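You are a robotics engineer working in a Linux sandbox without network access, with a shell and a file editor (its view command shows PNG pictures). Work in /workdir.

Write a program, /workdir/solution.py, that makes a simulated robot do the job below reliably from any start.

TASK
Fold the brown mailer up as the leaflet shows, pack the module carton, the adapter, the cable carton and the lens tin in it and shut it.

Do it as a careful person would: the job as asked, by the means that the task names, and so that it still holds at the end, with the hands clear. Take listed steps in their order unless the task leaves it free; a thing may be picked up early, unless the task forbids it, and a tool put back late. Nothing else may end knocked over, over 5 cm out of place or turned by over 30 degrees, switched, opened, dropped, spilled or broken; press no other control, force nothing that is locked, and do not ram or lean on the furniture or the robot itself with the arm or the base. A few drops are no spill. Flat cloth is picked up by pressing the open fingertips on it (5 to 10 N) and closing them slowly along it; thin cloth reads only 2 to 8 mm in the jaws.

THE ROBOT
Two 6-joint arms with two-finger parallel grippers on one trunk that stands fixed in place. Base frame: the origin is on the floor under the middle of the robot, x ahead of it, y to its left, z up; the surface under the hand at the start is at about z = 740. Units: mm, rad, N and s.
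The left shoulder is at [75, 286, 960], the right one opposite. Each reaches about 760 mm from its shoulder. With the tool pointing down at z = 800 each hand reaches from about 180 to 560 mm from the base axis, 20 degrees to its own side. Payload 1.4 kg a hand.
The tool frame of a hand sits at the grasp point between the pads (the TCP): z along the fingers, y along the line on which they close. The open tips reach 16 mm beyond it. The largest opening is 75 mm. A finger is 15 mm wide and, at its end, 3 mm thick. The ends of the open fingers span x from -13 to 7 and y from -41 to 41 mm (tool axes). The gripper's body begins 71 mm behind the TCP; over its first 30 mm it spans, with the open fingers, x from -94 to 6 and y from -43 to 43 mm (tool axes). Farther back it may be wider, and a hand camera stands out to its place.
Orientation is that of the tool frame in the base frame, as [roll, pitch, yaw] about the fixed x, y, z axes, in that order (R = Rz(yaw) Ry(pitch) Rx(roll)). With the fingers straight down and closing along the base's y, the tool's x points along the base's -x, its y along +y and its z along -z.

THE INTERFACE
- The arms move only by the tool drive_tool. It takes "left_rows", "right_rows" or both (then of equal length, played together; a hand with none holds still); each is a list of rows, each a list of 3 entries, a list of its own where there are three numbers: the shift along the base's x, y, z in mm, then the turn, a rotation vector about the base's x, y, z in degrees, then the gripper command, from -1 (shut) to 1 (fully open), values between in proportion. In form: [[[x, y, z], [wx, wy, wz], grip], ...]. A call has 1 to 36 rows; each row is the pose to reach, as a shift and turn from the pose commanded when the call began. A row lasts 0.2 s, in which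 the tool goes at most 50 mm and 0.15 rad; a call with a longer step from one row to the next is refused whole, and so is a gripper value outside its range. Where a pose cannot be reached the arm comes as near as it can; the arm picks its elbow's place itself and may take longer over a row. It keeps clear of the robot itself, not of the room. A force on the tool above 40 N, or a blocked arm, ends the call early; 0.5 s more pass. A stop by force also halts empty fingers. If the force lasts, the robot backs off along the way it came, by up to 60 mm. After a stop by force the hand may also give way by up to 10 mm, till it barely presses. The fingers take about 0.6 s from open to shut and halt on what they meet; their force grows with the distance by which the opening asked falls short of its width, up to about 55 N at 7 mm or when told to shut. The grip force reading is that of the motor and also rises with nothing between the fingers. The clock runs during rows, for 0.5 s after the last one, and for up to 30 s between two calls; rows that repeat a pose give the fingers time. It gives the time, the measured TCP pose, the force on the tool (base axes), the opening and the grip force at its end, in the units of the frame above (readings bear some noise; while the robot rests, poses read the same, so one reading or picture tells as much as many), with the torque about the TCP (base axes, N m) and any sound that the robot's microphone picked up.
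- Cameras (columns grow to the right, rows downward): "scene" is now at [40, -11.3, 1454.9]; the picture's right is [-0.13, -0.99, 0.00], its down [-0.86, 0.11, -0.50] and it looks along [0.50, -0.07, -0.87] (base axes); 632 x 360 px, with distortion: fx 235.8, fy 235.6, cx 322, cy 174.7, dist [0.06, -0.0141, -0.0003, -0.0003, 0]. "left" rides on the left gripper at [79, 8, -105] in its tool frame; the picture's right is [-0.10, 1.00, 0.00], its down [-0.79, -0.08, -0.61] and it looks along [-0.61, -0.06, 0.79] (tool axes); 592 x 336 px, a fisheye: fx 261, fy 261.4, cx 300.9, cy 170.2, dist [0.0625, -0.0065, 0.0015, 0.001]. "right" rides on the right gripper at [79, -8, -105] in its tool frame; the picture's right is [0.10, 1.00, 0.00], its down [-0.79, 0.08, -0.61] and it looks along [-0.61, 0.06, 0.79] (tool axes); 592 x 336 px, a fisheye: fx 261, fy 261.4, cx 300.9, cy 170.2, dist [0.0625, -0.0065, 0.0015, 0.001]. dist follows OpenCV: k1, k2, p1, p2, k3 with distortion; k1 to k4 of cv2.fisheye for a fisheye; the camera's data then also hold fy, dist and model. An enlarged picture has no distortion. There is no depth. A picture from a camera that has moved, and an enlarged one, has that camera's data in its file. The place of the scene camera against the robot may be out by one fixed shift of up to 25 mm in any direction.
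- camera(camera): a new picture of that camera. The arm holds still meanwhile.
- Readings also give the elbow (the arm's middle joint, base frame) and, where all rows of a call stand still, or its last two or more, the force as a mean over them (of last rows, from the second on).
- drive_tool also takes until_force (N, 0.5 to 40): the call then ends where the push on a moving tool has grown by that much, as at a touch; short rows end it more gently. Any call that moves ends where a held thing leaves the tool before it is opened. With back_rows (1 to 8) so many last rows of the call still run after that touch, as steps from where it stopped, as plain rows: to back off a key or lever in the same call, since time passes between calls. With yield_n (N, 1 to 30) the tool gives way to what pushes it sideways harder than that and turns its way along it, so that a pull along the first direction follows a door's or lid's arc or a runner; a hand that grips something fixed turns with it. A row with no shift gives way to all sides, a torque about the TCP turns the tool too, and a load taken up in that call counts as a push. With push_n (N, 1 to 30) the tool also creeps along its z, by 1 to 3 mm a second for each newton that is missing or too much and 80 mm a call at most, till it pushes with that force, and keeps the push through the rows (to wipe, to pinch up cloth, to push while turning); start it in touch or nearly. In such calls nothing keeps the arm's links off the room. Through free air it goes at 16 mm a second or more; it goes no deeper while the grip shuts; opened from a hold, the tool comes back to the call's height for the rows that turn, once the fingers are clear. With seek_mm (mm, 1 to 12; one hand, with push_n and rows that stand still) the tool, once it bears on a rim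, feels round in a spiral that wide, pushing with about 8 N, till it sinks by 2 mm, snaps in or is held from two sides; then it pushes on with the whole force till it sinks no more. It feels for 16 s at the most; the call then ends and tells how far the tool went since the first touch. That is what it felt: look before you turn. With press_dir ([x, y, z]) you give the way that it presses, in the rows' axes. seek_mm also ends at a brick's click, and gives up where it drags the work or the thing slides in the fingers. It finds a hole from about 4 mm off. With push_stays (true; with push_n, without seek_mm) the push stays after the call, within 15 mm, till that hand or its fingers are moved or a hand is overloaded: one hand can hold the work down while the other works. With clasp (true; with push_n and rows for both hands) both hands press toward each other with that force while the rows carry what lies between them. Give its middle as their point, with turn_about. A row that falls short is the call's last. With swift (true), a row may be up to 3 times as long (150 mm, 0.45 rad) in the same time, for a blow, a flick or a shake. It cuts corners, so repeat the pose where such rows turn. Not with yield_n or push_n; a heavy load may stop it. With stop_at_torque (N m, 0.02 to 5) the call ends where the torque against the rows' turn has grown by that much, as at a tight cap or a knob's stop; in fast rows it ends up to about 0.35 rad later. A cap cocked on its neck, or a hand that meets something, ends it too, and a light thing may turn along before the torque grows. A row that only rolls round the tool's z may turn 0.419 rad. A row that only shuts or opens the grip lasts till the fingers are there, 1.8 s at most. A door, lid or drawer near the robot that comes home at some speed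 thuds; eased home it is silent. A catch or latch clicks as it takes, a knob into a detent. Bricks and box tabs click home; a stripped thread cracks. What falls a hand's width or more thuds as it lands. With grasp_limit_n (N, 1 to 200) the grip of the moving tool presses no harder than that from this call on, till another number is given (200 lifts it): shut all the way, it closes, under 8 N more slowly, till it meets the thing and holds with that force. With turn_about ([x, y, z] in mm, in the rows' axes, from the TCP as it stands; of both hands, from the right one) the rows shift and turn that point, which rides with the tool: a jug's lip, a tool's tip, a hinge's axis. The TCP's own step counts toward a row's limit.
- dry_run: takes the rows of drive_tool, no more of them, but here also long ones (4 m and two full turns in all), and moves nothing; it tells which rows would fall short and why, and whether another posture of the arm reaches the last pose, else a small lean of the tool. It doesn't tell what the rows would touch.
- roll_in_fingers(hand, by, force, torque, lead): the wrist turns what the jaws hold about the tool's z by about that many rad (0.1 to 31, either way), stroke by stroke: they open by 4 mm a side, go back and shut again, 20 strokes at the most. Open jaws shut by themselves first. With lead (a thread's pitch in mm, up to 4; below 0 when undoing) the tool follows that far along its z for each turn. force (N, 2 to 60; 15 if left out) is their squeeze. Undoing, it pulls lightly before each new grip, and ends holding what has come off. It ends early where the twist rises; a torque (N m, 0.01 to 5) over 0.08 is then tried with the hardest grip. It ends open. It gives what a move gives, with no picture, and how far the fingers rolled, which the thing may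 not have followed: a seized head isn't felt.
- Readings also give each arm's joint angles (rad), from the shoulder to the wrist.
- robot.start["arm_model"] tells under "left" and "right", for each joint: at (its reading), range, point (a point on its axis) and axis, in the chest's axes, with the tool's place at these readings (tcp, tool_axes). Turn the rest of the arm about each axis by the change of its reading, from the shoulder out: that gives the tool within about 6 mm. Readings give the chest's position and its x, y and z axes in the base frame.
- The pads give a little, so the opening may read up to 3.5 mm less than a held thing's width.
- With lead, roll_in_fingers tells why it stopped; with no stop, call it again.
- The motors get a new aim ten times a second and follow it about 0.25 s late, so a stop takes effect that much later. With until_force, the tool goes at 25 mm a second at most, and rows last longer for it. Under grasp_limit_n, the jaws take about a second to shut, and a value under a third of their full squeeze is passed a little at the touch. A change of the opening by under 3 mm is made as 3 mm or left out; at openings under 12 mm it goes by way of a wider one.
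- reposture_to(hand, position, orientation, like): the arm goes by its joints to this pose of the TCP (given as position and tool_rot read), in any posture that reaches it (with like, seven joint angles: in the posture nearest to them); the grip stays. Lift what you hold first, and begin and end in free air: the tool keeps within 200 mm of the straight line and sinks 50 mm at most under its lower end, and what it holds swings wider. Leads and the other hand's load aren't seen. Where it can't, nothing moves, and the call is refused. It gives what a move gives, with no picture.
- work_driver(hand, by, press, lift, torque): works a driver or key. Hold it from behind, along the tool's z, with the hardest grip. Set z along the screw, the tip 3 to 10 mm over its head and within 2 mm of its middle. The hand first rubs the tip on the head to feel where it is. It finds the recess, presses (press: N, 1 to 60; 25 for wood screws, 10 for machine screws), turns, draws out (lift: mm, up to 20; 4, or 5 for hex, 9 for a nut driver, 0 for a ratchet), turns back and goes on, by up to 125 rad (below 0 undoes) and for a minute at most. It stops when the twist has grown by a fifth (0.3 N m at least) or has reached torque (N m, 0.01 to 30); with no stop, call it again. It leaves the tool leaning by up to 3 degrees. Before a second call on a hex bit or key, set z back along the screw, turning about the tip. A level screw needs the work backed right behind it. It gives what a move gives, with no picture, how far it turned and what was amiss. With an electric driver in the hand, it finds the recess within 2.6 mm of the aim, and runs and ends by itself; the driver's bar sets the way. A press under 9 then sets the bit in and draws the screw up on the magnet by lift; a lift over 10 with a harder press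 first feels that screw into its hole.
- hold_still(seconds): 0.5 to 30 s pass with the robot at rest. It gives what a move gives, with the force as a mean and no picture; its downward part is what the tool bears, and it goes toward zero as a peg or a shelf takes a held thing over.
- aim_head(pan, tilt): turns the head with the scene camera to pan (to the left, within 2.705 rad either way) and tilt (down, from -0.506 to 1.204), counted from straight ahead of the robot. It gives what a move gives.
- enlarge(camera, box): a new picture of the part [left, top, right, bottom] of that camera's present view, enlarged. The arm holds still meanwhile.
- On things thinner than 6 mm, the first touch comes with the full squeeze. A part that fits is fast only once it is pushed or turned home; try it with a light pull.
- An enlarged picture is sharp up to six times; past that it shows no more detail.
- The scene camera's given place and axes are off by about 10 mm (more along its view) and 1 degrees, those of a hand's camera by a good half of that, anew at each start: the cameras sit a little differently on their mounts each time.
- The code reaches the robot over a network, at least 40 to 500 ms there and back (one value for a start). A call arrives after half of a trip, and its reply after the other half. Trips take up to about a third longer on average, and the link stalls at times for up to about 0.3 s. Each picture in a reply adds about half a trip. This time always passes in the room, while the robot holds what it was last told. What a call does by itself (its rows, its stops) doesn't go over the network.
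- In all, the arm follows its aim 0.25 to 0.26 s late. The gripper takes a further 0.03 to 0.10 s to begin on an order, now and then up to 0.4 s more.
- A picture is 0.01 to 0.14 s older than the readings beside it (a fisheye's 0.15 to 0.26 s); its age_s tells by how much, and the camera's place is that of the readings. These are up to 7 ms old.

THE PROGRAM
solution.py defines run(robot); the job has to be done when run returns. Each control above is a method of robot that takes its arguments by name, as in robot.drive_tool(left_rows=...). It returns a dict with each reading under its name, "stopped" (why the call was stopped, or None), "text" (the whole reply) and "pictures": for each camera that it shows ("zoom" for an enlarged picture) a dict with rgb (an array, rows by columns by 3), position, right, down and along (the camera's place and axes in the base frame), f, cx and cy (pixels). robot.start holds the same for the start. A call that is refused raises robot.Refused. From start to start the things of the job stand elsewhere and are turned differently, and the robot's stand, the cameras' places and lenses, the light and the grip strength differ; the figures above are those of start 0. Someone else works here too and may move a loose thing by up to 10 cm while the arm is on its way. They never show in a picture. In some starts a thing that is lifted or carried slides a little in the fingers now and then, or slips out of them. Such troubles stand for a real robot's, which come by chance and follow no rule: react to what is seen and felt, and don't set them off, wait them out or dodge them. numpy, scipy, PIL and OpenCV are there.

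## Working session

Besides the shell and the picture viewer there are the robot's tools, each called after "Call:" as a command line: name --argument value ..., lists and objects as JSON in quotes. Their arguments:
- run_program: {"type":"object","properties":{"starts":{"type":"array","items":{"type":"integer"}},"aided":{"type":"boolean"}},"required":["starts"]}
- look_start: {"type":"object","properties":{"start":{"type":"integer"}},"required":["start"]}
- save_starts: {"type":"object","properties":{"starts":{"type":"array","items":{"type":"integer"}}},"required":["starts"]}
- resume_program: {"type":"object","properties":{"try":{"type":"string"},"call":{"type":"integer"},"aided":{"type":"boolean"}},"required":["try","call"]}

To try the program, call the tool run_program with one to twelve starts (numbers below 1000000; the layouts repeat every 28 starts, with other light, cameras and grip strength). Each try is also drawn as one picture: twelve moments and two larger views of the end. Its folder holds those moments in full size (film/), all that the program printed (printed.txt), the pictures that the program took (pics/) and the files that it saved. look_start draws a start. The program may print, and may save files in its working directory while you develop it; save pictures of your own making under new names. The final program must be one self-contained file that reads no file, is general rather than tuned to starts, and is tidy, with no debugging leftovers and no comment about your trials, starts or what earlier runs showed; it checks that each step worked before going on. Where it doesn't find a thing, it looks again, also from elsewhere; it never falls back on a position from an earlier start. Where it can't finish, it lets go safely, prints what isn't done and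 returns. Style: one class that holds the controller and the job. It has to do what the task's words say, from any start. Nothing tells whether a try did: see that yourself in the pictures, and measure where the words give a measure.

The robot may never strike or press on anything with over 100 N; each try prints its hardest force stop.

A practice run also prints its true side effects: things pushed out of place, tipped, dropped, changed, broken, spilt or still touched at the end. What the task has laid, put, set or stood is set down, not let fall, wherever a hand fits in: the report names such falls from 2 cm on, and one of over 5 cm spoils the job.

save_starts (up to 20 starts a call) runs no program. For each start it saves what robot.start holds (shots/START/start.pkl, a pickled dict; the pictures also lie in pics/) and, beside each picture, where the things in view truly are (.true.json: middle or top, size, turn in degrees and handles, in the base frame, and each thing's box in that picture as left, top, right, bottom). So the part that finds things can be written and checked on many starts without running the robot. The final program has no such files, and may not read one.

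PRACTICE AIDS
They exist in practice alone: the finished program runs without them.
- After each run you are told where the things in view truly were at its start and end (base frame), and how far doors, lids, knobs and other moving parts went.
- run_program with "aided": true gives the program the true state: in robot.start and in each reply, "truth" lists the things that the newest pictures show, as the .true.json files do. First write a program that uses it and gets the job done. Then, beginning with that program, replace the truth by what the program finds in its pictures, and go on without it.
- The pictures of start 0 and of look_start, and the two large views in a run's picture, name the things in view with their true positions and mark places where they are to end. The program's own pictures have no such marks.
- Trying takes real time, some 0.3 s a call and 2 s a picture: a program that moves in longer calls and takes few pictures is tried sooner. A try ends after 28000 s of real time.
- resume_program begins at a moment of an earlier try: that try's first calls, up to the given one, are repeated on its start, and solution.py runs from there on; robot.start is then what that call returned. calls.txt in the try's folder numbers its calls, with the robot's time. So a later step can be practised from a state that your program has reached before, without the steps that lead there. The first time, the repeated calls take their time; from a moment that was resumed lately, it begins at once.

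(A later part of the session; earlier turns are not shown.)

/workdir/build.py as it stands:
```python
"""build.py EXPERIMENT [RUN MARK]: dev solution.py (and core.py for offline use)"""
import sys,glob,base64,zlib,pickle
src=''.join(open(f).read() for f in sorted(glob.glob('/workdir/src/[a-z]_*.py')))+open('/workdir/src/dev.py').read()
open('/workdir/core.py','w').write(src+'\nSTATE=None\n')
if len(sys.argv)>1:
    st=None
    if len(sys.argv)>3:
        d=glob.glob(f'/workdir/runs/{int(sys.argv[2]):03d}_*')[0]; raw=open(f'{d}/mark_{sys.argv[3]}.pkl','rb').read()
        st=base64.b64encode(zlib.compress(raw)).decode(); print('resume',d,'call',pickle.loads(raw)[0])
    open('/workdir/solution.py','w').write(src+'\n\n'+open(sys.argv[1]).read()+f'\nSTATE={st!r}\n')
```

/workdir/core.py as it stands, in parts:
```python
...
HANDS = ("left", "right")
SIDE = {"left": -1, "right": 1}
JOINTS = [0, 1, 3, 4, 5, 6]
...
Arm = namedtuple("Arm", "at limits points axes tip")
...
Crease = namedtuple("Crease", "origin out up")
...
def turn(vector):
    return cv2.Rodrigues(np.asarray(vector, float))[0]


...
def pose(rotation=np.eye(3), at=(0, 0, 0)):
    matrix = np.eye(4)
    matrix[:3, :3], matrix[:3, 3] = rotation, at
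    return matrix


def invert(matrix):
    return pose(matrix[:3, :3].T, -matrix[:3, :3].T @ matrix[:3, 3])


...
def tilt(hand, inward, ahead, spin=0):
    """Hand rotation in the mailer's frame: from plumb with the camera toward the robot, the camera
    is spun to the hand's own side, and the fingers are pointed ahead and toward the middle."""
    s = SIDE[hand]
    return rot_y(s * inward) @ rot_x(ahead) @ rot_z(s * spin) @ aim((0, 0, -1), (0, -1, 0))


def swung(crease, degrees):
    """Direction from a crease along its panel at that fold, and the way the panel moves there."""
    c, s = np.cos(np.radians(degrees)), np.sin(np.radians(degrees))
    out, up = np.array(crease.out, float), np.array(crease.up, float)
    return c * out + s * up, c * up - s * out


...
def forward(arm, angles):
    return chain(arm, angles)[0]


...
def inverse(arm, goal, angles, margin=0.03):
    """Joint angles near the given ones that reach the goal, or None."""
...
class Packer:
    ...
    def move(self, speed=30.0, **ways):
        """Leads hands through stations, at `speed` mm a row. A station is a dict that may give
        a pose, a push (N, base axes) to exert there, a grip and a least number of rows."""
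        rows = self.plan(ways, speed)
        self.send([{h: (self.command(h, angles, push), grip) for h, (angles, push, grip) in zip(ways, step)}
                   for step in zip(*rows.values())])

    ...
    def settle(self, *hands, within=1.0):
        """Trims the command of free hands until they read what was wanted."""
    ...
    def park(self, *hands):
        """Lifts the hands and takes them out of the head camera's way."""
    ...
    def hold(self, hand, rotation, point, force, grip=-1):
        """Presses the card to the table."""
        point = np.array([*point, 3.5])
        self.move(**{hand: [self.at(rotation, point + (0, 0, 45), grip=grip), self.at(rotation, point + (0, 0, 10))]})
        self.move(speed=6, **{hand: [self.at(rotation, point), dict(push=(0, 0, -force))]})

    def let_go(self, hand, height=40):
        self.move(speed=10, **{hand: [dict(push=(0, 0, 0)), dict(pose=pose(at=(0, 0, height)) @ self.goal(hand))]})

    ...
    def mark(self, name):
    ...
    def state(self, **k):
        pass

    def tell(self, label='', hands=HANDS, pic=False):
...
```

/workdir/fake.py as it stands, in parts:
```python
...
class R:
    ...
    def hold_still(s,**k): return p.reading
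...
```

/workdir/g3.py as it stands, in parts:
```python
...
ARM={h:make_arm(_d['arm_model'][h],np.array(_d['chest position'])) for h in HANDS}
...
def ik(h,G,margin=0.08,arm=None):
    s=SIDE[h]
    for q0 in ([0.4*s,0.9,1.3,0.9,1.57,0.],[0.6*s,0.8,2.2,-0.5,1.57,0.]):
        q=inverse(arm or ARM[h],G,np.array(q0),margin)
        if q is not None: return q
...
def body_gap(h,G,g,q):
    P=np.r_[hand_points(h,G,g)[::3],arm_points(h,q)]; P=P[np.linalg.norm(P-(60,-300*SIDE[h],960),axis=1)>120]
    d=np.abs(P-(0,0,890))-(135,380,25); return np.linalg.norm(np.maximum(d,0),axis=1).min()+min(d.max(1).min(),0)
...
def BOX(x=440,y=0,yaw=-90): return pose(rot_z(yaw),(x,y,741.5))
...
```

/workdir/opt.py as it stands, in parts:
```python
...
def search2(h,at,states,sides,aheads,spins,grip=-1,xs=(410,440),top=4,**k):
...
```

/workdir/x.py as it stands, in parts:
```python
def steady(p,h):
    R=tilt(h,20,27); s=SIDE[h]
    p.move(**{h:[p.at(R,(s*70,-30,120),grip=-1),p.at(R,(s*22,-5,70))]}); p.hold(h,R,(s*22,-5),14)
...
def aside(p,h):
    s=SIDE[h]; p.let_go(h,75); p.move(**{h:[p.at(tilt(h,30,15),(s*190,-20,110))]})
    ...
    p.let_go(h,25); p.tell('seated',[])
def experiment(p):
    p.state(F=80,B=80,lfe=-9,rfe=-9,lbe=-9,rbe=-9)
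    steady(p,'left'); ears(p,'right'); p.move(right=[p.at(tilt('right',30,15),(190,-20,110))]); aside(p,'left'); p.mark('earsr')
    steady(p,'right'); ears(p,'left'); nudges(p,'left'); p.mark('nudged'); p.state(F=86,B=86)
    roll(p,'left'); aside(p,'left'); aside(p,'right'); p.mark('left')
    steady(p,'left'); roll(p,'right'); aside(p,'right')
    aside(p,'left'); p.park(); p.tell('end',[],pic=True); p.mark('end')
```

Call:
resume_program --try "runs/043_start4" --call 180 --aided true

```text
start 4: the program ran to its end; ended at 470 s after 45 calls; force stops 0; side effects: none; picture: runs/045_start4/film.png
truly, at the start (base frame, mm): brown mailer middle [469.0, -13.0, 741.0], turned -95.0 degrees; module carton middle [560.0, 412.0, 752.0], turned -91.0 degrees; brown mailer inside top [473.0, -14.0, 743.0], turned -95.0 degrees; adapter middle [460.0, 298.0, 749.0], turned -128.0 degrees; cable carton middle [516.0, -383.0, 748.0], turned 75.0 degrees; lens tin middle [606.0, -279.0, 750.0], turned -121.0 degrees; brown mailer left front ear middle [395.0, 113.0, 741.0], turned to -0.0 degrees (shut 90.0, open 0.0); brown mailer left inner wall middle [486.0, 177.0, 741.0], turned to 0.0 degrees (shut 90.0, open 0.0); brown mailer left wall top middle [483.0, 146.0, 741.0], turned to 0.0 degrees (shut 90.0, open 0.0); brown mailer left outer wall middle [480.0, 114.0, 741.0], turned to -0.0 degrees (shut 90.0, open 0.0); brown mailer front wall middle [384.0, -6.0, 741.0], turned to 0.0 degrees (shut 90.0, open 0.0); brown mailer left back ear middle [563.0, 98.0, 741.0], turned to 0.0 degrees (shut 90.0, open 0.0); brown mailer back wall middle [554.0, -21.0, 741.0], turned to -0.0 degrees (shut 90.0, open 0.0); brown mailer right front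 ear middle [374.0, -125.0, 741.0], turned to -0.0 degrees (shut 90.0, open 0.0); brown mailer left lid wing middle [648.0, 79.0, 741.0], turned to 0.0 degrees (shut 90.0, open 0.0); brown mailer right inner wall middle [451.0, -204.0, 741.0], turned to 0.0 degrees (shut 90.0, open 0.0)
truly, at the end (base frame, mm): brown mailer middle [418.0, -15.0, 741.0], turned -90.0 degrees; module carton middle [560.0, 412.0, 752.0], turned -91.0 degrees; brown mailer inside top [422.0, -15.0, 743.0], turned -90.0 degrees; adapter middle [460.0, 298.0, 749.0], turned -128.0 degrees; cable carton middle [516.0, -383.0, 748.0], turned 75.0 degrees; lens tin middle [606.0, -279.0, 750.0], turned -121.0 degrees; power lead middle [455.0, 507.0, 742.0]; power lead middle [455.0, 602.0, 742.0]; brown mailer right lid wing middle [474.0, -123.0, 855.0], turned to -0.2 degrees (shut 90.0, open 0.0); brown mailer right wall top middle [419.0, -111.0, 800.0], turned to 88.8 degrees (shut 90.0, open 0.0); brown mailer right front ear middle [387.0, -111.0, 769.0], turned to 89.5 degrees (shut 90.0, open 0.0); brown mailer right outer wall middle [419.0, -114.0, 771.0], turned to 89.6 degrees (shut 90.0, open 0.0); brown mailer right inner wall middle [419.0, -107.0, 771.0], turned to 91.5 degrees (shut 90.0, open 0.0); brown mailer right back ear middle [451.0, -110.0, 770.0], turned to 89.5 degrees (shut 90.0, open 0.0); brown mailer left lid wing middle [473.0, 93.0, 855.0], turned to -1.3 degrees (shut 90.0, open 0.0); power plug middle [569.0, 483.0, 746.0], turned -90.0 degrees
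truly, parts that move: brown mailer left front ear turns from 90 (shut) to 0 (open) degrees: -0 at the start, -0 to -0 on the way, -0 at the end; brown mailer left inner wall turns from 90 (shut) to 0 (open) degrees: 0 at the start, 0 to 95.7 on the way, 95.4 at the end; brown mailer left wall top turns from 90 (shut) to 0 (open) degrees: 0 at the start, 0 to 83.8 on the way, 83.8 at the end; brown mailer left outer wall turns from 90 (shut) to 0 (open) degrees: -0 at the start, -0 to 89.5 on the way, 89.5 at the end; brown mailer front wall turns from 90 (shut) to 0 (open) degrees: 0 at the start, 0 to 89.3 on the way, 89.3 at the end; brown mailer left back ear turns from 90 (shut) to 0 (open) degrees: 0 at the start, 0 to 0 on the way, 0 at the end; brown mailer back wall turns from 90 (shut) to 0 (open) degrees: -0 at the start, -0 to 89.1 on the way, 89.1 at the end; brown mailer right front ear turns from 90 (shut) to 0 (open) degrees: -0 at the start, -0 to 90 on the way, 89.5 at the end
[185] edge: L=3 | r at[222,-34,-3] err[-2,-4,-2] F[9,0,2]
[186] start r=64.3: rI=15 rT=34 | r at[201,-35,46] err[2,-5,-3] F[3,5,1]
[187] arc 89: rT=73 | r at[161,-38,61] err[4,-8,-3] F[0,5,3]
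[188] arc 128: rT=120 | r at[117,-38,45] err[1,-8,-6] F[-2,-3,5]
[191] off: B=88 F=88 lI=96 lO=90 lT=84 rI=4 rT=68 rfe=86
MARK creasedr call 191 clock 403.8
[193] pinch 2.2: rI=6 rT=62 | r at[171,-31,30] err[1,-5,-5] F[0,-1,1]
[196] carry: rI=-1 rO=63 rT=38 box[418,-16,741] -90 t0 | r at[118,-34,86] err[7,-8,-7] F[4,-2,-2]
[202] cage 102 47 49.1: rI=5 rO=80 rT=75 rbe=88 rfe=88 | r at[89,-29,59] err[5,-3,-4] F[2,-1,-2]
[215] SOUND heard: click, click
[215] cage 102.5 2 13.0: rI=100 rO=90 rT=80 rbe=90 rfe=90 box[418,-15,741] -90 t0 | r at[96,-29,6] err[0,-3,5] F[3,-1,9]
[216] rolled: B=89 F=89 lI=96 lO=90 lT=84 rI=99 rO=90 rT=80 rfe=90
MARK rolledr call 216 clock 453.4
[218] seat: rI=92 rT=89 | r at[93,-11,60] err[0,-1,0] F[-1,2,11]
[219] seated: B=89 F=89 lI=95 lO=90 lT=84 rI=92 rO=90 rT=89 rfe=90
[225] end: rI=92 rO=90 rT=89 rbe=90 rfe=90
MARK end call 225 clock 470.1
real time 59 cpu 1
```

```bash
cd /workdir && cp x.py tmp/x_045.py && cat opt.py | head -40; cat > t1.py <<'E'
from g3 import *
B=BOX(418,-15,-90)
for h in HANDS:
  for spin in (90,-90):
    q=None; out=[]
    for a in range(0,121,10):
        G=B@pose(tilt(h,0,a,spin),(SIDE[h]*20,55-25*np.sin(np.radians(a)),168+25*np.cos(np.radians(a))))
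        q=ik(h,G) if q is None else inverse(ARM[h],G,q,0.08)
        out.append((a,None if q is None else (np.round(q[3:],1).tolist(),round(body_gap(h,G,-1,q)))))
    print(h,spin,out)
print(ARM['right'].limits)
E
python3 t1.py
```

```text
"""search hand orientations that clear the card in several states"""
from g3 import *
from reach import noise
def clearance(h,R,at,grip,states,B,part=(0,0,0),skip=('floor',),tipfree=6):
    G,g,q=hs(B,h,R,at,grip,part)
    if q is None: return -99,'noik',None
    H=hand_points(h,G,g); far=carry(invert(G),H)[:,2]<-tipfree
    P=np.r_[H[far][::2],arm_points(h,q)]; best=(body_gap(h,G,g,q)-30,'body')
    deep=carry(invert(G),P)[:,2]<-30
    best=min(best,(P[deep][:,2].min()-740,'table'))
    for A in states:
        for n,d in card_gaps(P,A,B).items():
            if n in skip: d=d[deep]
            best=min(best,(d.min(),n))
    return best[0],best[1],q
def search(h,at,states,leans,bears,rolls=(0,),grip=-1,xs=(410,440),top=6,**k):
    out=[]
    for l in leans:
        for b in bears:
            for r in rolls:
                R=lean(l,b)@rot_z(r); res=[clearance(h,R,at,grip,states,BOX(x),**k) for x in xs]
                c=min(res,key=lambda t:t[0])
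                if c[2] is not None: out.append((round(c[0],1),c[1],l,b,r,np.round(c[2],1).tolist(),round(noise(h,c[2]))))
    print(h,at)
    for o in sorted(out,reverse=True)[:top]: print('  ',*o)
def search2(h,at,states,sides,aheads,spins,grip=-1,xs=(410,440),top=4,**k):
    out=[]
    for l in sides:
        for b in aheads:
            for r in spins:
                res=[clearance(h,tilt(h,l,b,r),at,grip,states,BOX(x),**k) for x in xs]
                c=min(res,key=lambda t:t[0])
                if c[2] is not None: out.append((round(c[0],1),c[1],l,b,r,np.round(c[2],1).tolist(),round(noise(h,c[2]))))
    print(h,at)
    for o in sorted(out,reverse=True)[:top]: print('  ',*o)
UP=dict(F=86,B=88); EARS=dict(UP,lfe=88,lbe=78,rfe=88,rbe=78); LEFT=dict(EARS,lfe=90,lbe=90,lO=90,lT=90,lI=90)
left 90 [(0, None), (10, None), (20, ([1.2, 1.8, -0.8], 85)), (30, ([0.9, 1.9, -0.8], 100)), (40, ([0.6, 2.1, -0.8], 109)), (50, ([0.3, 2.2, -0.9], 113)), (60, ([0.0, 2.4, -0.9], 114)), (70, ([-0.4, 2.5, -1.1], 111)), (80, ([-0.8, 2.6, -1.3], 79)), (90, ([-1.4, 2.6, -1.6], 58)), (100, None), (110, None), (120, None)]
left -90 [(0, None), (10, None), (20, None), (30, None), (40, None), (50, None), (60, None), (70, ([-0.6, 2.4, 1.9], 108)), (80, ([-1.1, 2.4, 1.8], 68)), (90, None), (100, None), (110, None), (120, None)]
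right 90 [(0, None), (10, None), (20, ([1.1, 1.8, -0.9], 96)), (30, ([0.8, 1.9, -0.9], 109)), (40, ([0.6, 2.1, -0.9], 116)), (50, ([0.3, 2.2, -0.9], 120)), (60, ([-0.1, 2.3, -1.0], 130)), (70, ([-0.5, 2.4, -1.1], 115)), (80, ([-0.9, 2.5, -1.3], 76)), (90, ([-1.5, 2.6, -1.6], 57)), (100, None), (110, None), (120, None)]
right -90 [(0, None), (10, None), (20, None), (30, None), (40, None), (50, None), (60, None), (70, ([-0.7, 2.3, 1.9], 104)), (80, ([-1.2, 2.4, 1.8], 64)), (90, None), (100, None), (110, None), (120, None)]
[[-2.58  3.02]
 [-1.54  2.06]
 [ 0.03  3.05]
 [-1.54  1.54]
 [ 0.03  3.11]
 [-2.06  2.06]]
```

```bash
cd /workdir && cat > t1.py <<'E'
from opt import *
T=dict(F=89,B=89,L=2,lfe=90,rfe=90,lbe=90,rbe=90,lO=90,lT=88,lI=92,rO=90,rT=88,rI=92)
c=Crease(np.array([87.3,56,105]),(1,0,0),(0,-1,0))
for e in(-5,45,90,130,168):
    al,no=swung(c,e)
    search2('right',c.origin+36*al-6*no,[dict(T,rW=e,L=l) for l in(2,-3)],(0,15,30,45,60),(0,15,30,45,60),(0,30,60,90),xs=(418,),top=5,tipfree=14)
E
time python3 t1.py
```

```text
right [122.64  65.11 105.  ]
   3.3 rW 60 60 90 [0.4, 0.5, 2.6, -1.3, 1.5, -0.5] 7
   2.8 rW 45 60 90 [0.5, 0.4, 2.5, -1.0, 1.7, -0.7] 7
   2.4 rW 30 60 90 [0.6, 0.4, 2.5, -0.8, 1.8, -0.9] 7
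   2.1 rW 15 60 90 [0.6, 0.4, 2.4, -0.7, 2.0, -1.0] 7
   1.8 rW 0 60 90 [0.7, 0.5, 2.3, -0.6, 2.2, -1.2] 7
right [117.    34.79 105.  ]
   7.6 rW 60 0 30 [0.1, 0.8, 1.6, 0.7, 0.5, -0.4] 8
   6.9 rW 60 0 0 [0.1, 0.8, 1.5, 0.7, 0.5, 0.1] 8
   6.1 rW 60 0 60 [0.1, 0.7, 1.7, 0.6, 0.5, -0.8] 7
   5.3 rW 60 15 30 [0.1, 0.5, 2.0, 0.0, 0.6, 0.0] 6
   5.1 rW 60 15 0 [0.1, 0.6, 2.0, -0.0, 0.6, 0.5] 6
right [ 93.3  20.  105. ]
   15.0 rW 60 15 0 [0.1, 0.6, 2.1, -0.1, 0.6, 0.6] 6
   15.0 rW 60 0 0 [0.1, 0.8, 1.6, 0.5, 0.5, 0.2] 7
   13.3 rW 60 30 30 [0.2, 0.4, 2.4, -0.6, 0.9, 0.4] 6
   13.3 rW 60 15 30 [0.2, 0.5, 2.1, -0.1, 0.7, 0.1] 6
   12.4 rW 60 30 0 [0.2, 0.5, 2.4, -0.7, 0.8, 0.8] 6
right [ 68.76  24.57 105.  ]
   17.0 rW 60 45 0 [0.3, 0.5, 2.5, -1.1, 1.2, 1.0] 7
   16.2 rW 60 60 30 [0.5, 0.5, 2.6, -1.3, 1.6, 0.6] 7
   16.1 rW 60 60 0 [0.5, 0.6, 2.7, -1.4, 1.6, 1.1] 7
   15.4 rW 45 60 0 [0.5, 0.4, 2.6, -1.1, 1.7, 0.9] 7
   13.5 rW 60 45 30 [0.4, 0.4, 2.5, -1.0, 1.2, 0.5] 7
right [ 53.33  42.65 105.  ]
   15.3 rW 60 60 90 [0.7, 0.5, 2.5, -1.2, 1.8, -0.4] 7
   14.1 rW 45 60 90 [0.7, 0.5, 2.4, -1.0, 1.9, -0.6] 7
   13.1 rW 0 60 90 [0.9, 0.6, 2.1, -0.4, 2.3, -1.0] 7
   13.0 rW 30 60 90 [0.8, 0.5, 2.3, -0.7, 2.0, -0.8] 7
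   12.9 rW 60 60 60 [0.6, 0.5, 2.5, -1.2, 1.7, 0.1] 7
real	0m11.629s
user	0m11.262s
sys	0m0.555s
```

```bash
cd /workdir && python3 - <<'E'
s=open('x.py').read()
a=s.index("def experiment")
s=s[:a]+'''def wing(p,h):
    s=SIDE[h]; n=h[0]; c=Crease(np.array([s*87.3,55,105]),(s,0,0),(0,-1,0))
    p.move(**{h:[p.at(tilt(h,50,5),(s*200,30,120),grip=-1),p.at(tilt(h,55,-2),(s*175,85,112)),p.at(tilt(h,55,-2),(s*125,80,105))]})
    for e,o,a,b,k in [(0,6,55,-2,0),(20,6,55,-2,0),(50,5,55,2,0),(90,4,55,20,0),(130,4,50,45,20),(150,4,47,54,40),(166,4,45,58,50)]:
        along,normal=swung(c,e); p.state(**{n+'W':e})
        p.move(speed=9,**{h:[p.at(tilt(h,a,b,k),c.origin+36*along-(o+1.5)*normal,push=1.5*normal)]}); e in(20,90,166) and p.tell(f'wing {e}',[h])
    p.robot.hold_still(seconds=3); p.state(**{n+'W':88})
    p.move(speed=12,**{h:[p.at(tilt(h,40,45,30),(s*70,0,105),push=(0,0,0)),p.at(tilt(h,40,30,10),(s*110,-25,115))]}); p.tell('wing',[])
def steady_wall(p,h):
    s=SIDE[h]; R=tilt(h,40,10)
    p.move(**{h:[p.at(R,(s*130,-20,100),grip=-1),p.at(R,(s*96,-12,72))]}); p.move(speed=6,**{h:[p.at(R,(s*96,-12,60)),dict(push=(0,0,-14))]}); p.tell('wall',[h])
def corner(L,K,r,off=0):
    lid=Crease(np.array([0,57.5,58.2]),(0,0,1),(0,-1,0)); along,normal=swung(lid,L+K)
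    return lid.origin+109.5*swung(lid,L)[0]+r*along-off*normal,along,normal
def tuck(p,h):
    s=SIDE[h]; U=np.array([s*15,0,0])
    def at(a,L,K,r,**k): p.state(L=L,K=K); return p.at(tilt(h,0,a,90),corner(L,K,r)[0]+U,**k)
    p.move(**{h:[p.at(tilt(h,10,45,60),(s*60,-30,200),grip=0.8),at(30,2,0,64)]}); p.move(speed=12,**{h:[at(25,2,0,14)]})
    p.move(speed=8,**{h:[at(25,0,25,12,grip=-1,rows=5),dict(rows=2)]}); p.tell(f'pinch {p.reading[h+"_finger_gap"]}',[h])
    p.move(speed=10,**{h:[at(55,-3,58,12),at(85,-6,91,12)]}); p.tell('folded',[h]); p.robot.hold_still(seconds=3)
    p.move(speed=10,**{h:[at(55,2,53,12)]}); p.move(speed=12,**{h:[dict(grip=-0.3,rows=3),at(55,2,53,70)]}); p.tell('tuck',[])
def shut(p,h):
    s=SIDE[h]; U=np.array([-s*10,0,0]); R=tilt(h,0,35,90); r=34
    p.move(speed=15,**{h:[p.at(tilt(h,0,50,90),corner(2,53,60,30)[0]+U,grip=-1),p.at(tilt(h,0,40,90),corner(2,53,r,22)[0]+U)]})
    for L,K,f,g in [(2,55,0,0),(15,70,1.5,0),(35,74,1.5,0),(50,76,1.7,0),(54,95,3,1),(57,112,4,1),(64,112,4,1),(72,110,4,1.5)]:
        pt,along,normal=corner(L,K,r,4); p.state(L=L,K=K)
        p.move(speed=7,**{h:[p.at(tilt(h,0,40,90),pt+U,push=f*normal+g*along)]}); L>20 and p.tell(f'shut {L} {K}',[h])
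    p.mark('entered')
    p.move(speed=8,**{h:[p.at(tilt(h,0,40,90),pt+U+(0,-14,0),push=(0,0,0))]}); p.tell('off',[])
    p.move(speed=15,**{h:[p.at(R,(-s*10,-65,125)),p.at(R,(-s*10,-35,120))]})
    p.state(L=90,K=90); p.move(speed=8,**{h:[p.at(R,(-s*10,-38,62),push=(0,0,-3)),dict(push=(0,0,-7))]}); p.tell('pressed',[h]); p.robot.hold_still(seconds=5)
    p.let_go(h,50); p.tell('shut',[])
TRAY=dict(F=89,B=89,L=2,lfe=90,rfe=90,lbe=90,rbe=90,lO=90,lT=88,lI=92,rO=90,rT=88,rI=92)
def experiment(p):
    p.state(**TRAY)
    steady(p,'left'); wing(p,'right'); p.move(right=[p.at(tilt('right',30,15),(190,-20,110))]); aside(p,'left')
    steady(p,'right'); wing(p,'left'); p.let_go('right',75); p.mark('wings')
    p.move(right=[p.at(tilt('right',10,45,60),(80,-60,170))]); steady_wall(p,'left'); tuck(p,'right'); p.mark('tuck'); shut(p,'right')
    p.let_go('left'); p.park(); p.robot.hold_still(seconds=10); p.tell('end',[],pic=True); p.mark('end')
'''
open('x.py','w').write(s)
E
python3 build.py x.py 45 end && python3 fake.py v pic:8,9,33,35,41,44,46,48 | cut -c1-200 | sed 's/\[[^]]*\]//'
```

```text
resume /workdir/runs/045_start4 call 225
0 l16   l: r: hands 360 cmd 360 body 112
1 l3   l: r: hands 376 cmd 377 body 100
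2 l7   l:floor=-1.4(z0) lI=2.0(z-87) table=1.4  r: hands 379 cmd 399 body 91
3 r15   l:floor=-1.4(z0) lI=2.0(z-87) table=1.4  r: hands 150 cmd 194 body 77
4 r3   l:floor=-1.4(z0) lI=2.0(z-87) table=1.4  r:rW=-1.5(z-4)  hands 145 cmd 184 body 83
5 r2   l:floor=-1.4(z0) lI=2.0(z-87) table=1.4  r:rW=-1.5(z0)  hands 142 cmd 180 body 87
6 r3   l:floor=-1.4(z0) lI=2.0(z-87) table=1.4  r:rW=-1.4(z0)  hands 130 cmd 169 body 91
7 r4   l:floor=-1.4(z0) lI=2.0(z-87) table=1.4  r:rW=0.6(z0)  hands 105 cmd 144 body 91
8 r6   l:floor=-1.4(z0) lI=2.0(z-87) table=1.4  r: hands 81 cmd 124 body 91
9 r4   l:floor=-1.4(z0) lI=2.0(z-87) table=1.4  r: hands 75 cmd 108 body 91
10 r2   l:floor=-1.4(z0) lI=2.0(z-87) table=1.4  r: hands 65 cmd 93 body 91
11 r9   l:floor=-1.4(z0) lI=2.0(z-87) table=1.4  r: hands 118 cmd 165 body 91
12 r3   l:floor=-1.4(z0) lI=2.0(z-87) table=1.4  r: hands 196 cmd 245 body 91
13 l11   l: r: hands 201 cmd 204 body 114
14 l6   l: r: hands 374 cmd 378 body 135
15 r8   l: r: hands 199 cmd 201 body 116
16 r3   l: r:rW=-1.4(z-107)  hands 195 cmd 201 body 105
17 r7   l: r:floor=-1.4(z0) rI=2.0(z-87) rW=-1.4(z-107) table=1.4  hands 196 cmd 239 body 96
18 l9   l: r:floor=-1.4(z0) rI=2.0(z-87) rW=-1.4(z-107) table=1.4  hands 150 cmd 189 body 76
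19 l3   l:lW=-1.5(z-4)  r:floor=-1.4(z0) rI=2.0(z-87) rW=-1.4(z-107) table=1.4  hands 145 cmd 178 body 82
20 l2   l:lW=-1.5(z0)  r:floor=-1.4(z0) rI=2.0(z-87) rW=-1.4(z-107) table=1.4  hands 142 cmd 174 body 86
21 l3   l:lW=-1.4(z0)  r:floor=-1.4(z0) rI=2.0(z-87) rW=-1.4(z-107) table=1.4  hands 131 cmd 162 body 96
22 l4   l:lW=0.6(z-0)  r:floor=-1.4(z0) rI=2.0(z-87) rW=-1.4(z-107) table=1.4  hands 105 cmd 138 body 96
23 l6   l: r:floor=-1.4(z0) rI=2.0(z-87) rW=-1.4(z-107) table=1.4  hands 81 cmd 118 body 96
24 l4   l: r:floor=-1.4(z0) rI=2.0(z-87) rW=-1.4(z-107) table=1.4  hands 75 cmd 106 body 96
25 l2   l: r:floor=-1.4(z0) rI=2.0(z-87) rW=-1.4(z-107) table=1.4  hands 65 cmd 94 body 96
26 l9   l: r:floor=-1.4(z0) rI=2.0(z-87) rW=-1.4(z-107) table=1.4  hands 117 cmd 161 body 96
27 r11   l: r: hands 123 cmd 128 body 109
28 r11   l: r: hands 133 cmd 135 body 107
29 l6   l: r: hands 159 cmd 161 body 107
30 l7   l:lO=-0.7(z0) lT=-1.3(z-0)  r: hands 166 cmd 199 body 104
31 r10   l:lO=-0.7(z0) lT=-1.3(z-0)  r: hands 107 cmd 122 body 102
32 r5   l:lO=-0.7(z0) lT=-1.3(z-0)  r: hands 74 cmd 116 body 96
33 r7   l:lO=-0.7(z0) lT=-1.3(z-0)  r:K=-1.5(z-16)  hands 82 cmd 113 body 96
34 r10   l:lO=-0.7(z0) lT=-1.3(z-0)  r:K=-1.4(z-30)  hands 36 cmd 61 body 88
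35 r5   l:lO=-0.7(z0) lT=-1.3(z-0)  r:K=-1.5(z-32)  hands 55 cmd 97 body 104
36 r8   l:lO=-0.7(z0) lT=-1.3(z-0)  r: hands 86 cmd 118 body 104
37 r5   l:lO=-0.7(z0) lT=-1.3(z-0)  r: hands 78 cmd 92 body 104
38 r3   l:lO=-0.7(z0) lT=-1.3(z-0)  r:K=-1.5(z-1)  hands 65 cmd 91 body 104
39 r6   l:lO=-0.7(z0) lT=-1.3(z-0)  r:K=-0.9(z0)  hands 59 cmd 89 body 104
40 r7   l:lO=-0.7(z0) lT=-1.3(z-0)  r:K=0.3(z0)  hands 57 cmd 87 body 104
41 r5   l:lO=-0.7(z0) lT=-1.3(z-0)  r:K=1.2(z0)  hands 56 cmd 72 body 102
42 r3   l:lO=-0.7(z0) lT=-1.3(z-0)  r:K=1.2(z0)  hands 48 cmd 58 body 101
43 r3   l:lO=-0.7(z0) lT=-1.3(z-0)  r:K=0.8(z0)  hands 39 cmd 49 body 104
44 r2   l:lO=-0.7(z0) lT=-1.3(z-0)  r:K=0.5(z0)  hands 38 cmd 45 body 101
45 r3   l:lO=-0.7(z0) lT=-1.3(z-0)  r:F=1.9(z-4) K=0.2(z0)  hands 39 cmd 41 body 96
46 r3   l:lO=-0.7(z0) lT=-1.3(z-0)  r: hands 52 cmd 58 body 76
47 r8   l:lO=-0.7(z0) lT=-1.3(z-0)  r: hands 40 cmd 70 body 104
48 r10   l:lO=-0.7(z0) lT=-1.3(z-0)  r:L=-1.1(z-0)  hands 22 cmd 41 body 97
49 r7   l:lO=-0.7(z0) lT=-1.3(z-0)  r: hands 39 cmd 71 body 104
50 l7   l: r: hands 24 cmd 28 body 110
51 l16  r16 [-0.4 -0.1  1.9  1.3  1.6 -0.5]  l: r: hands 527 cmd 528 body 110
ok 52
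```

```bash
cd /workdir && python3 - <<'E'
s=open('x.py').read()
s=s.replace("R=tilt(h,40,10)\n    p.move(**{h:[p.at(R,(s*130","R=tilt(h,48,10)\n    p.move(**{h:[p.at(R,(s*130").replace("U=np.array([s*15,0,0])","U=np.array([s*28,0,0])").replace("U=np.array([-s*10,0,0])","U=np.array([s*3,0,0])").replace("(-s*10,","(s*3,")
s=s.replace("steady(p,'right'); wing","R=tilt('right',12,24); p.move(right=[p.at(R,(25,-30,130),grip=-1)]); p.hold('right',R,(12,-12),14); wing")
open('x.py','w').write(s)
E
python3 build.py x.py 45 end && python3 fake.py v pic:24,34,39,44 | cut -c1-200 | sed 's/\[[^]]*\]//' | sed -n '14,18p;25,27p;35p;45p;49p;51,53p'
```

```text
resume /workdir/runs/045_start4 call 225
13 l11   l: r: hands 201 cmd 204 body 114
14 l6   l: r: hands 374 cmd 378 body 135
15 r6   l: r: hands 192 cmd 195 body 117
16 r5   l: r: hands 174 cmd 180 body 101
17 r7   l: r:floor=-1.0(z0) table=2.0  hands 175 cmd 207 body 92
24 l4   l: r:floor=-1.0(z0) table=2.0  hands 50 cmd 70 body 92
25 l2   l: r:floor=-1.0(z0) table=2.0  hands 37 cmd 56 body 92
26 l9   l: r:floor=-1.0(z0) table=2.0  hands 96 cmd 129 body 92
34 r10   l:lO=-0.5(z0) lT=-1.3(z0)  r:K=-1.4(z-30)  hands 61 cmd 84 body 86
44 r2   l:lO=-0.5(z0) lT=-1.3(z0)  r:K=0.5(z0)  hands 54 cmd 67 body 101
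48 r10   l:lO=-0.5(z0) lT=-1.3(z0)  r:L=-1.1(z0)  hands 43 cmd 64 body 100
50 l7   l: r: hands 45 cmd 45 body 113
51 l16  r16 [-0.4 -0.1  1.9  1.3  1.6 -0.5]  l: r: hands 527 cmd 528 body 110
ok 52
```

Call:
resume_program --try "runs/045_start4" --call 225 --aided true

```text
start 4: the program ran to its end; ended at 601 s after 58 calls; force stops 0; side effects: none; picture: runs/046_start4/film.png
truly, at the start (base frame, mm): brown mailer middle [469.0, -13.0, 741.0], turned -95.0 degrees; module carton middle [560.0, 412.0, 752.0], turned -91.0 degrees; brown mailer inside top [473.0, -14.0, 743.0], turned -95.0 degrees; adapter middle [460.0, 298.0, 749.0], turned -128.0 degrees; cable carton middle [516.0, -383.0, 748.0], turned 75.0 degrees; lens tin middle [606.0, -279.0, 750.0], turned -121.0 degrees; brown mailer left front ear middle [395.0, 113.0, 741.0], turned to -0.0 degrees (shut 90.0, open 0.0); brown mailer left inner wall middle [486.0, 177.0, 741.0], turned to 0.0 degrees (shut 90.0, open 0.0); brown mailer left wall top middle [483.0, 146.0, 741.0], turned to 0.0 degrees (shut 90.0, open 0.0); brown mailer left outer wall middle [480.0, 114.0, 741.0], turned to -0.0 degrees (shut 90.0, open 0.0); brown mailer front wall middle [384.0, -6.0, 741.0], turned to 0.0 degrees (shut 90.0, open 0.0); brown mailer left back ear middle [563.0, 98.0, 741.0], turned to 0.0 degrees (shut 90.0, open 0.0); brown mailer back wall middle [554.0, -21.0, 741.0], turned to -0.0 degrees (shut 90.0, open 0.0); brown mailer right front ear middle [374.0, -125.0, 741.0], turned to -0.0 degrees (shut 90.0, open 0.0); brown mailer left lid wing middle [648.0, 79.0, 741.0], turned to 0.0 degrees (shut 90.0, open 0.0); brown mailer right inner wall middle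 [451.0, -204.0, 741.0], turned to 0.0 degrees (shut 90.0, open 0.0)
truly, at the end (base frame, mm): brown mailer middle [490.0, -18.0, 820.0], turned -89.0 degrees; module carton middle [560.0, 412.0, 752.0], turned -91.0 degrees; brown mailer inside top [487.0, -18.0, 823.0], turned -89.0 degrees; adapter middle [460.0, 298.0, 749.0], turned -128.0 degrees; cable carton middle [516.0, -383.0, 748.0], turned 75.0 degrees; lens tin middle [606.0, -279.0, 750.0], turned -121.0 degrees; power lead middle [455.0, 507.0, 742.0]; power lead middle [455.0, 602.0, 742.0]; brown mailer right lid wing middle [386.0, -109.0, 781.0], turned to 85.3 degrees (shut 90.0, open 0.0); brown mailer right back ear middle [452.0, -114.0, 831.0], turned to 89.5 degrees (shut 90.0, open 0.0); brown mailer right wall top middle [444.0, -114.0, 788.0], turned to 88.5 degrees (shut 90.0, open 0.0); brown mailer right outer wall middle [468.0, -117.0, 804.0], turned to 89.5 degrees (shut 90.0, open 0.0); brown mailer right inner wall middle [468.0, -110.0, 804.0], turned to 91.1 degrees (shut 90.0, open 0.0); brown mailer left lid wing middle [382.0, 72.0, 781.0], turned to 76.7 degrees (shut 90.0, open 0.0); power plug middle [569.0, 483.0, 746.0], turned -90.0 degrees; brown mailer right front ear middle [487.0, -113.0, 779.0], turned to 89.5 degrees (shut 90.0, open 0.0)
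truly, parts that move: brown mailer left front ear turns from 90 (shut) to 0 (open) degrees: -0 at the start, -0 to -0 on the way, -0 at the end; brown mailer left inner wall turns from 90 (shut) to 0 (open) degrees: 0 at the start, 0 to 95.7 on the way, 95.3 at the end; brown mailer left wall top turns from 90 (shut) to 0 (open) degrees: 0 at the start, 0 to 84 on the way, 84 at the end; brown mailer left outer wall turns from 90 (shut) to 0 (open) degrees: -0 at the start, -0 to 89.6 on the way, 89.6 at the end; brown mailer front wall turns from 90 (shut) to 0 (open) degrees: 0 at the start, 0 to 89.5 on the way, 89.5 at the end; brown mailer left back ear turns from 90 (shut) to 0 (open) degrees: 0 at the start, 0 to 0 on the way, 0 at the end; brown mailer back wall turns from 90 (shut) to 0 (open) degrees: -0 at the start, -0 to 91 on the way, 90.9 at the end; brown mailer right front ear turns from 90 (shut) to 0 (open) degrees: -0 at the start, -0 to 90 on the way, 89.5 at the end
[231] wing 20: B=91 rW=11 box[418,-16,741] -90 t0 | r at[121,52,107] err[-3,2,2] F[0,2,1]
[233] wing 90: rW=78 | r at[96,26,105] err[4,7,0] F[3,4,-2]
[236] wing 166: B=89 L=0 rW=152 box[419,-16,741] -90 t0 | r at[57,42,105] err[3,1,0] F[2,-4,1]
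[238] wing: B=89 F=89 lI=95 lO=90 lT=84 rI=91 rO=90 rT=89 rW=87 rfe=90
[247] wing 20: B=90 lW=14 | l at[-129,47,102] err[-5,-3,-3] F[-1,-4,0]
[249] wing 90: lW=69 | l at[-100,21,102] err[-7,2,-3] F[-3,2,-3]
[252] wing 166: B=89 lW=136 | l at[-67,37,96] err[-13,-4,-9] F[-5,-5,2]
[254] wing: B=89 F=90 lO=90 lT=84 lW=77 rI=91 rO=90 rT=89 rbe=90 rfe=90
MARK wings call 255 clock 531.5
[258] wall: L=4 | l at[-131,-41,1] err[-35,-29,-59] F[0,1,3]
[261] pinch 2.1: K=10 L=12 box[438,-16,743] -90 t1 | r at[27,51,173] err[-1,-1,-5] F[-2,2,1]
[262] folded: B=91 K=6 L=6 box[620,-19,805] -89 t71 | r at[29,54,161] err[1,-3,-7] F[1,-1,0]
[265] tuck: B=91 F=90 K=-0 L=5 lI=95 lO=90 lT=84 lW=77 rT=88 rW=87 rbe=90 box[552,-12,798] -89 t87
MARK tuck call 265 clock 555.6
[269] shut 35 74: L=8 box[488,-18,821] -88 t124 | r at[3,-40,135] err[0,-2,-6] F[-1,1,0]
[270] shut 50 76:  | r at[5,-57,106] err[2,0,-6] F[0,-1,2]
[271] shut 54 95:  | r at[7,-53,89] err[4,-1,-7] F[0,-1,0]
[272] shut 57 112:  | r at[3,-38,84] err[0,7,-1] F[2,-2,0]
[273] shut 64 112:  | r at[2,-37,76] err[-1,11,4] F[1,-1,1]
[274] shut 72 110:  box[488,-18,821] -89 t125 | r at[0,-37,68] err[-3,13,11] F[3,-1,4]
MARK entered call 274 clock 569.6
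[275] off: B=91 L=7 lI=95 lO=90 lT=84 lW=77 rT=88 rW=87 rbe=90 box[489,-18,820] -89 t124
[277] pressed:  box[489,-18,821] -88 t125 | r at[8,-45,60] err[5,-7,-2] F[-3,0,10]
[279] shut: B=91 L=7 lI=95 lO=90 lT=84 lW=77 rT=88 rW=85 rbe=90 box[490,-18,820] -89 t124
[283] end: lW=77 rI=91 rO=90 rT=88 rW=85 rbe=90 rfe=90
MARK end call 283 clock 589.9
real time 89 cpu 1
```

```bash
cd /workdir && python3 - <<'E'
s=open('x.py').read()
a=s.index("def steady_wall"); b=s.index("def corner")
s=s[:a]+'''def steady_wall(p,h):
    s=SIDE[h]; R=tilt(h,42,10); low=R.T@(s*2.2,0,-2)
    p.move(**{h:[p.at(R,(s*130,-20,100),grip=-1),p.at(R,(s*94,-8,68),low)]}); p.settle(h); p.tell('above',[h])
    p.move(speed=4,**{h:[p.at(R,(s*94,-8,59),low,push=(0,0,-2))]}); p.tell('on',[h]); p.move(speed=6,**{h:[dict(push=(0,0,-15))]}); p.tell('wall',[h])
'''+s[b:]
a=s.index("def shut"); b=s.index("TRAY=")
s=s[:a]+'''def shut(p,h):
    s=SIDE[h]; U=np.array([-s*20,0,0]); R=tilt(h,0,35,0); r=34
    p.move(speed=15,**{h:[p.at(tilt(h,0,45,45),corner(2,53,60,30)[0]+U/2,grip=-1),p.at(tilt(h,0,35,0),corner(2,53,r,24)[0]+U)]})
    for L,K,a,f,g in [(2,55,35,0,0),(15,70,38,1.5,0),(35,74,45,1.5,0),(50,76,52,1.7,0),(54,95,58,3,1),(57,112,60,4,1),(64,112,60,4,1),(72,110,60,4,1.5)]:
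        pt,along,normal=corner(L,K,r,1.5); p.state(L=L,K=K); R=tilt(h,0,a,0); part=(6*np.sign(normal@R[:,0]),0,0)
        p.move(speed=7,**{h:[p.at(R,pt+U,part,push=f*normal+g*along)]}); L>20 and p.tell(f'shut {L} {K}',[h])
    p.mark('entered')
    p.move(speed=8,**{h:[p.at(R,pt+U+(0,-14,0),part,push=(0,0,0))]}); p.tell('off',[]); R=tilt(h,0,35,0)
    p.move(speed=15,**{h:[p.at(R,(0,-65,125)),p.at(R,(0,-35,120))]})
    p.state(L=90,K=90); p.move(speed=8,**{h:[p.at(R,(0,-38,62),push=(0,0,-3)),dict(push=(0,0,-7))]}); p.tell('pressed',[h]); p.robot.hold_still(seconds=5)
    p.let_go(h,50); p.tell('shut',[])
'''+s[b:]
open('x.py','w').write(s)
a=s.index("    steady(p,'left'); wing"); b=s.index("    p.move(right=[p.at(tilt('right',10,45,60),(80")
open('x1.py','w').write(s[:a]+"    p.state(lW=80,rW=87)\n"+s[b:])
E
python3 build.py x1.py 46 wings && python3 fake.py v | cut -c1-200 | sed 's/\[[^]]*\]//; s/l:lO.*lT[^ ]*//' | tail -18
```

```text
resume /workdir/runs/046_start4 call 255
8 r5   l:lT=-1.4(z0) lI=0.5(z0)  r:K=-1.5(z-32)  hands 65 cmd 110 body 102
9 r8   l:lT=-1.4(z0) lI=0.5(z0)  r: hands 96 cmd 133 body 102
10 r16   l:lT=-1.4(z0) lI=0.5(z0)  r: hands 108 cmd 140 body 102
11 r3   l:lT=-1.4(z0) lI=0.5(z0)  r:K=-1.3(z-1)  hands 102 cmd 137 body 102
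12 r6   l:lT=-1.4(z0) lI=0.5(z0)  r:K=-1.3(z0)  hands 94 cmd 135 body 102
13 r7   l:lT=-1.4(z0) lI=0.5(z0) lW=-1.4(z-7)  r:K=-1.1(z0)  hands 90 cmd 124 body 77
14 r5   l:lT=-1.4(z0) lI=0.5(z0) lW=-1.5(z-5)  r:K=-1.1(z-0)  hands 91 cmd 115 body 58
15 r5   l:lT=-1.4(z0) lI=0.5(z0) lW=-1.5(z-5)  r:K=-0.4(z-0)  hands 82 cmd 106 body 72
16 r3   l:lT=-1.4(z0) lI=0.5(z0) lW=-1.5(z-0)  r:K=0.1(z0)  hands 76 cmd 98 body 85
17 r2   l:lT=-1.4(z0) lI=0.5(z0) lW=-1.5(z-0)  r:K=0.1(z0)  hands 74 cmd 95 body 78
18 r3   l:lT=-1.4(z0) lI=0.5(z0) lW=-1.5(z-3)  r:F=-1.4(z-7) K=0.1(z0)  hands 75 cmd 91 body 69
19 r3   l:lT=-1.4(z0) lI=0.5(z0) lW=-1.5(z-3)  r: hands 82 cmd 101 body 54
20 r8   l:lT=-1.4(z0) lI=0.5(z0) lW=-1.5(z-3)  r: hands 94 cmd 128 body 90
21 r10   l:lT=-1.4(z0) lI=0.5(z0)  r:L=-1.5(z-1)  hands 73 cmd 105 body 67
22 r7   l:lT=-1.4(z0) lI=0.5(z0)  r: hands 91 cmd 128 body 84
23 l7   l: r: hands 76 cmd 74 body 84
24 l12  r12 [-0.4 -0.1  1.9  1.3  1.6 -0.5]  l: r: hands 527 cmd 528 body 110
ok 25
```

```bash
cd /workdir && sed -i 's/(s\*94,-8,/(s*95.5,-8,/g' x.py x1.py && python3 build.py x1.py 46 wings
```

```text
resume /workdir/runs/046_start4 call 255
```

Call:
resume_program --try "runs/046_start4" --call 255 --aided true

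```text
start 4: the program ran to its end; ended at 607 s after 32 calls; force stops 0; side effects: none; picture: runs/047_start4/film.png
truly, at the start (base frame, mm): brown mailer middle [469.0, -13.0, 741.0], turned -95.0 degrees; module carton middle [560.0, 412.0, 752.0], turned -91.0 degrees; brown mailer inside top [473.0, -14.0, 743.0], turned -95.0 degrees; adapter middle [460.0, 298.0, 749.0], turned -128.0 degrees; cable carton middle [516.0, -383.0, 748.0], turned 75.0 degrees; lens tin middle [606.0, -279.0, 750.0], turned -121.0 degrees; brown mailer left front ear middle [395.0, 113.0, 741.0], turned to -0.0 degrees (shut 90.0, open 0.0); brown mailer left inner wall middle [486.0, 177.0, 741.0], turned to 0.0 degrees (shut 90.0, open 0.0); brown mailer left wall top middle [483.0, 146.0, 741.0], turned to 0.0 degrees (shut 90.0, open 0.0); brown mailer left outer wall middle [480.0, 114.0, 741.0], turned to -0.0 degrees (shut 90.0, open 0.0); brown mailer front wall middle [384.0, -6.0, 741.0], turned to 0.0 degrees (shut 90.0, open 0.0); brown mailer left back ear middle [563.0, 98.0, 741.0], turned to 0.0 degrees (shut 90.0, open 0.0); brown mailer back wall middle [554.0, -21.0, 741.0], turned to -0.0 degrees (shut 90.0, open 0.0); brown mailer right front ear middle [374.0, -125.0, 741.0], turned to -0.0 degrees (shut 90.0, open 0.0); brown mailer left lid wing middle [648.0, 79.0, 741.0], turned to 0.0 degrees (shut 90.0, open 0.0); brown mailer right inner wall middle [451.0, -204.0, 741.0], turned to 0.0 degrees (shut 90.0, open 0.0)
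truly, at the end (base frame, mm): brown mailer middle [485.0, -14.0, 741.0], turned -90.0 degrees; module carton middle [560.0, 412.0, 752.0], turned -91.0 degrees; brown mailer inside top [489.0, -14.0, 743.0], turned -90.0 degrees; adapter middle [460.0, 298.0, 749.0], turned -128.0 degrees; cable carton middle [516.0, -383.0, 748.0], turned 75.0 degrees; lens tin middle [606.0, -279.0, 750.0], turned -121.0 degrees; power lead middle [455.0, 507.0, 742.0]; power lead middle [455.0, 602.0, 742.0]; power plug middle [569.0, 483.0, 746.0], turned -90.0 degrees; brown mailer right wall top middle [485.0, -110.0, 800.0], turned to 88.5 degrees (shut 90.0, open 0.0); brown mailer right lid wing middle [511.0, -103.0, 852.0], turned to 87.2 degrees (shut 90.0, open 0.0); power plug middle [569.0, 532.0, 746.0], turned -90.0 degrees; brown mailer right outer wall middle [485.0, -113.0, 771.0], turned to 89.5 degrees (shut 90.0, open 0.0); brown mailer right inner wall middle [485.0, -106.0, 771.0], turned to 91.2 degrees (shut 90.0, open 0.0); power plug middle [569.0, 578.0, 746.0], turned -90.0 degrees; brown mailer left wall top middle [485.0, 81.0, 800.0], turned to 83.9 degrees (shut 90.0, open 0.0)
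truly, parts that move: brown mailer left front ear turns from 90 (shut) to 0 (open) degrees: -0 at the start, -0 to -0 on the way, -0 at the end; brown mailer left inner wall turns from 90 (shut) to 0 (open) degrees: 0 at the start, 0 to 95.4 on the way, 95.3 at the end; brown mailer left wall top turns from 90 (shut) to 0 (open) degrees: 0 at the start, 0 to 83.9 on the way, 83.9 at the end; brown mailer left outer wall turns from 90 (shut) to 0 (open) degrees: -0 at the start, -0 to 89.6 on the way, 89.5 at the end; brown mailer front wall turns from 90 (shut) to 0 (open) degrees: 0 at the start, 0 to 89.5 on the way, 89.5 at the end; brown mailer left back ear turns from 90 (shut) to 0 (open) degrees: 0 at the start, 0 to 0 on the way, 0 at the end; brown mailer back wall turns from 90 (shut) to 0 (open) degrees: -0 at the start, -0 to 91.3 on the way, 91 at the end; brown mailer right front ear turns from 90 (shut) to 0 (open) degrees: -0 at the start, -0 to -0 on the way, -0 at the end
[260] above: L=4 | l at[-93,-8,70] err[0,0,0] F[-1,1,0]
[261] on:  | l at[-99,-14,57] err[-5,-6,-4] F[0,-3,6]
[262] wall:  | l at[-133,-41,1] err[-40,-33,-60] F[1,2,0]
[265] pinch 2.1: K=10 L=12 box[441,-16,743] -90 t1 | r at[27,51,176] err[-1,-1,-3] F[-2,0,1]
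[266] folded: K=57 L=19 box[485,-14,749] -89 t7 | r at[26,56,171] err[-2,-1,3] F[1,-1,5]
[269] tuck: F=90 K=28 L=7 lI=95 lO=90 lT=84 lW=77 rI=91 rT=88 rW=87 box[485,-14,743] -90 t1
MARK tuck call 269 clock 559.8
[273] shut 35 74:  box[485,-14,741] -90 t0 | r at[-18,-36,137] err[2,-2,-6] F[-2,1,0]
[274] shut 50 76:  | r at[-17,-52,111] err[3,-1,-4] F[0,1,2]
[275] shut 54 95:  | r at[-14,-53,81] err[6,0,-8] F[0,0,0]
[276] shut 57 112:  | r at[-13,-40,79] err[7,5,-1] F[0,0,1]
[277] shut 64 112:  | r at[-17,-40,71] err[3,8,3] F[-2,0,1]
[278] shut 72 110: B=91 | r at[-16,-41,56] err[4,9,3] F[0,-1,3]
MARK entered call 278 clock 576.3
[279] off: B=91 F=90 L=7 lI=95 lO=90 lT=84 lW=77 rI=91 rO=90 rT=88
[281] pressed:  | r at[15,-61,36] err[15,-23,-26] F[-3,3,-1]
[283] shut: F=90 K=28 L=7 lI=95 lO=90 lT=84 lW=77 rI=91 rT=88 rW=87
[287] end: lT=84 rI=91 rO=90 rT=88 rW=87
MARK end call 287 clock 595.8
real time 41 cpu 1
```

```bash
cd /workdir && cat > t1.py <<'E'
from g3 import *
import glob
D={h:[] for h in HANDS}
for run,mk in [('042','024_start4/mark_walls'),('043','042_start4/mark_nudged'),('046','045_start4/mark_end'),('047','046_start4/mark_wings')]:
    n,d=pickle.load(open(f'runs/{mk}.pkl','rb')); arms={h:Arm(*a) for h,a in d['arms'].items()}
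    sent=dict(d['sent']); q=dict(d['wanted']); play={h:np.zeros(6) for h in HANDS}; back=pose(at=(0,0,-16))
    for n,name,k,r in pickle.load(open(glob.glob(f'runs/{run}_*/log.pkl')[0],'rb')):
        if name!='drive_tool': continue
        for h in HANDS:
            m=np.array(r[h+'_joint angles'])[JOINTS]
            if r['stopped']: sent[h]=forward(arms[h],m); q[h]=m; play[h]*=0; continue
            if h+'_rows' not in k: continue
            o=sent[h]@back
            for sh,sp,g in k[h+'_rows']:
                G=pose(turn(np.radians(sp))@o[:3,:3],o[:3,3]+sh)@invert(back); q2=inverse(arms[h],G,q[h],0)
                if q2 is None: break
                play[h]=np.clip(play[h]+q2-q[h],-0.02,0.02); q[h]=q2
            sent[h]=G
            tip=forward(arms[h],m)
            if len(k[h+'_rows'])>=3 and np.linalg.norm(r[h+'_force'])<4 and tip[2,3]>770 and np.linalg.norm(tip[:3,3]-G[:3,3])<16: D[h].append(np.r_[np.degrees(m-q[h]),play[h]/0.02,m])
for h in HANDS:
    X=np.array(D[h]); print(h,len(X))
    for j in range(6):
        up,dn=X[X[:,6+j]>0.95,j],X[X[:,6+j]<-0.95,j]
        print(j,'up',np.percentile(up,[15,50,85]),len(up),'down',np.percentile(dn,[15,50,85]),len(dn),'bias %.2f lag %.2f'%((np.median(up)+np.median(dn))/2,(np.median(dn)-np.median(up))/2))
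E
python3 t1.py; tail -5 runs/047_start4/calls.txt | cut -c1-200
```

```text
left 49
0 up [-0.5  -0.37 -0.05] 22 down [0.01 0.07 0.34] 23 bias -0.15 lag 0.22
1 up [-0.65 -0.48 -0.08] 15 down [0.09 0.44 0.69] 27 bias -0.02 lag 0.46
2 up [-0.51 -0.22  0.19] 16 down [0.22 0.42 1.04] 29 bias 0.10 lag 0.32
3 up [-0.91 -0.27  1.08] 32 down [-0.36  0.53  0.74] 14 bias 0.13 lag 0.40
4 up [-0.23  0.23  1.31] 16 down [0.16 0.29 1.12] 21 bias 0.26 lag 0.03
5 up [-0.71 -0.1   0.24] 25 down [-0.45  0.1   0.34] 18 bias -0.00 lag 0.10
right 59
0 up [-0.69 -0.3  -0.08] 28 down [-0.24  0.06  0.34] 19 bias -0.12 lag 0.18
1 up [-0.51 -0.27 -0.09] 18 down [0.26 0.51 0.8 ] 27 bias 0.12 lag 0.39
2 up [-0.48 -0.27  0.07] 29 down [-0.12  0.43  0.69] 25 bias 0.08 lag 0.35
3 up [-0.63  0.03  0.85] 29 down [0.09 0.61 1.58] 27 bias 0.32 lag 0.29
4 up [-0.7  -0.22  0.48] 30 down [0.13 0.61 1.21] 15 bias 0.20 lag 0.42
5 up [-1.64 -0.48 -0.21] 30 down [-0.35  0.18  0.48] 17 bias -0.15 lag 0.33
283 590.6 s drive_tool
284 592.7 s drive_tool
285 595.8 s drive_tool
286 606.5 s hold_still
287 606.7 s enlarge
```

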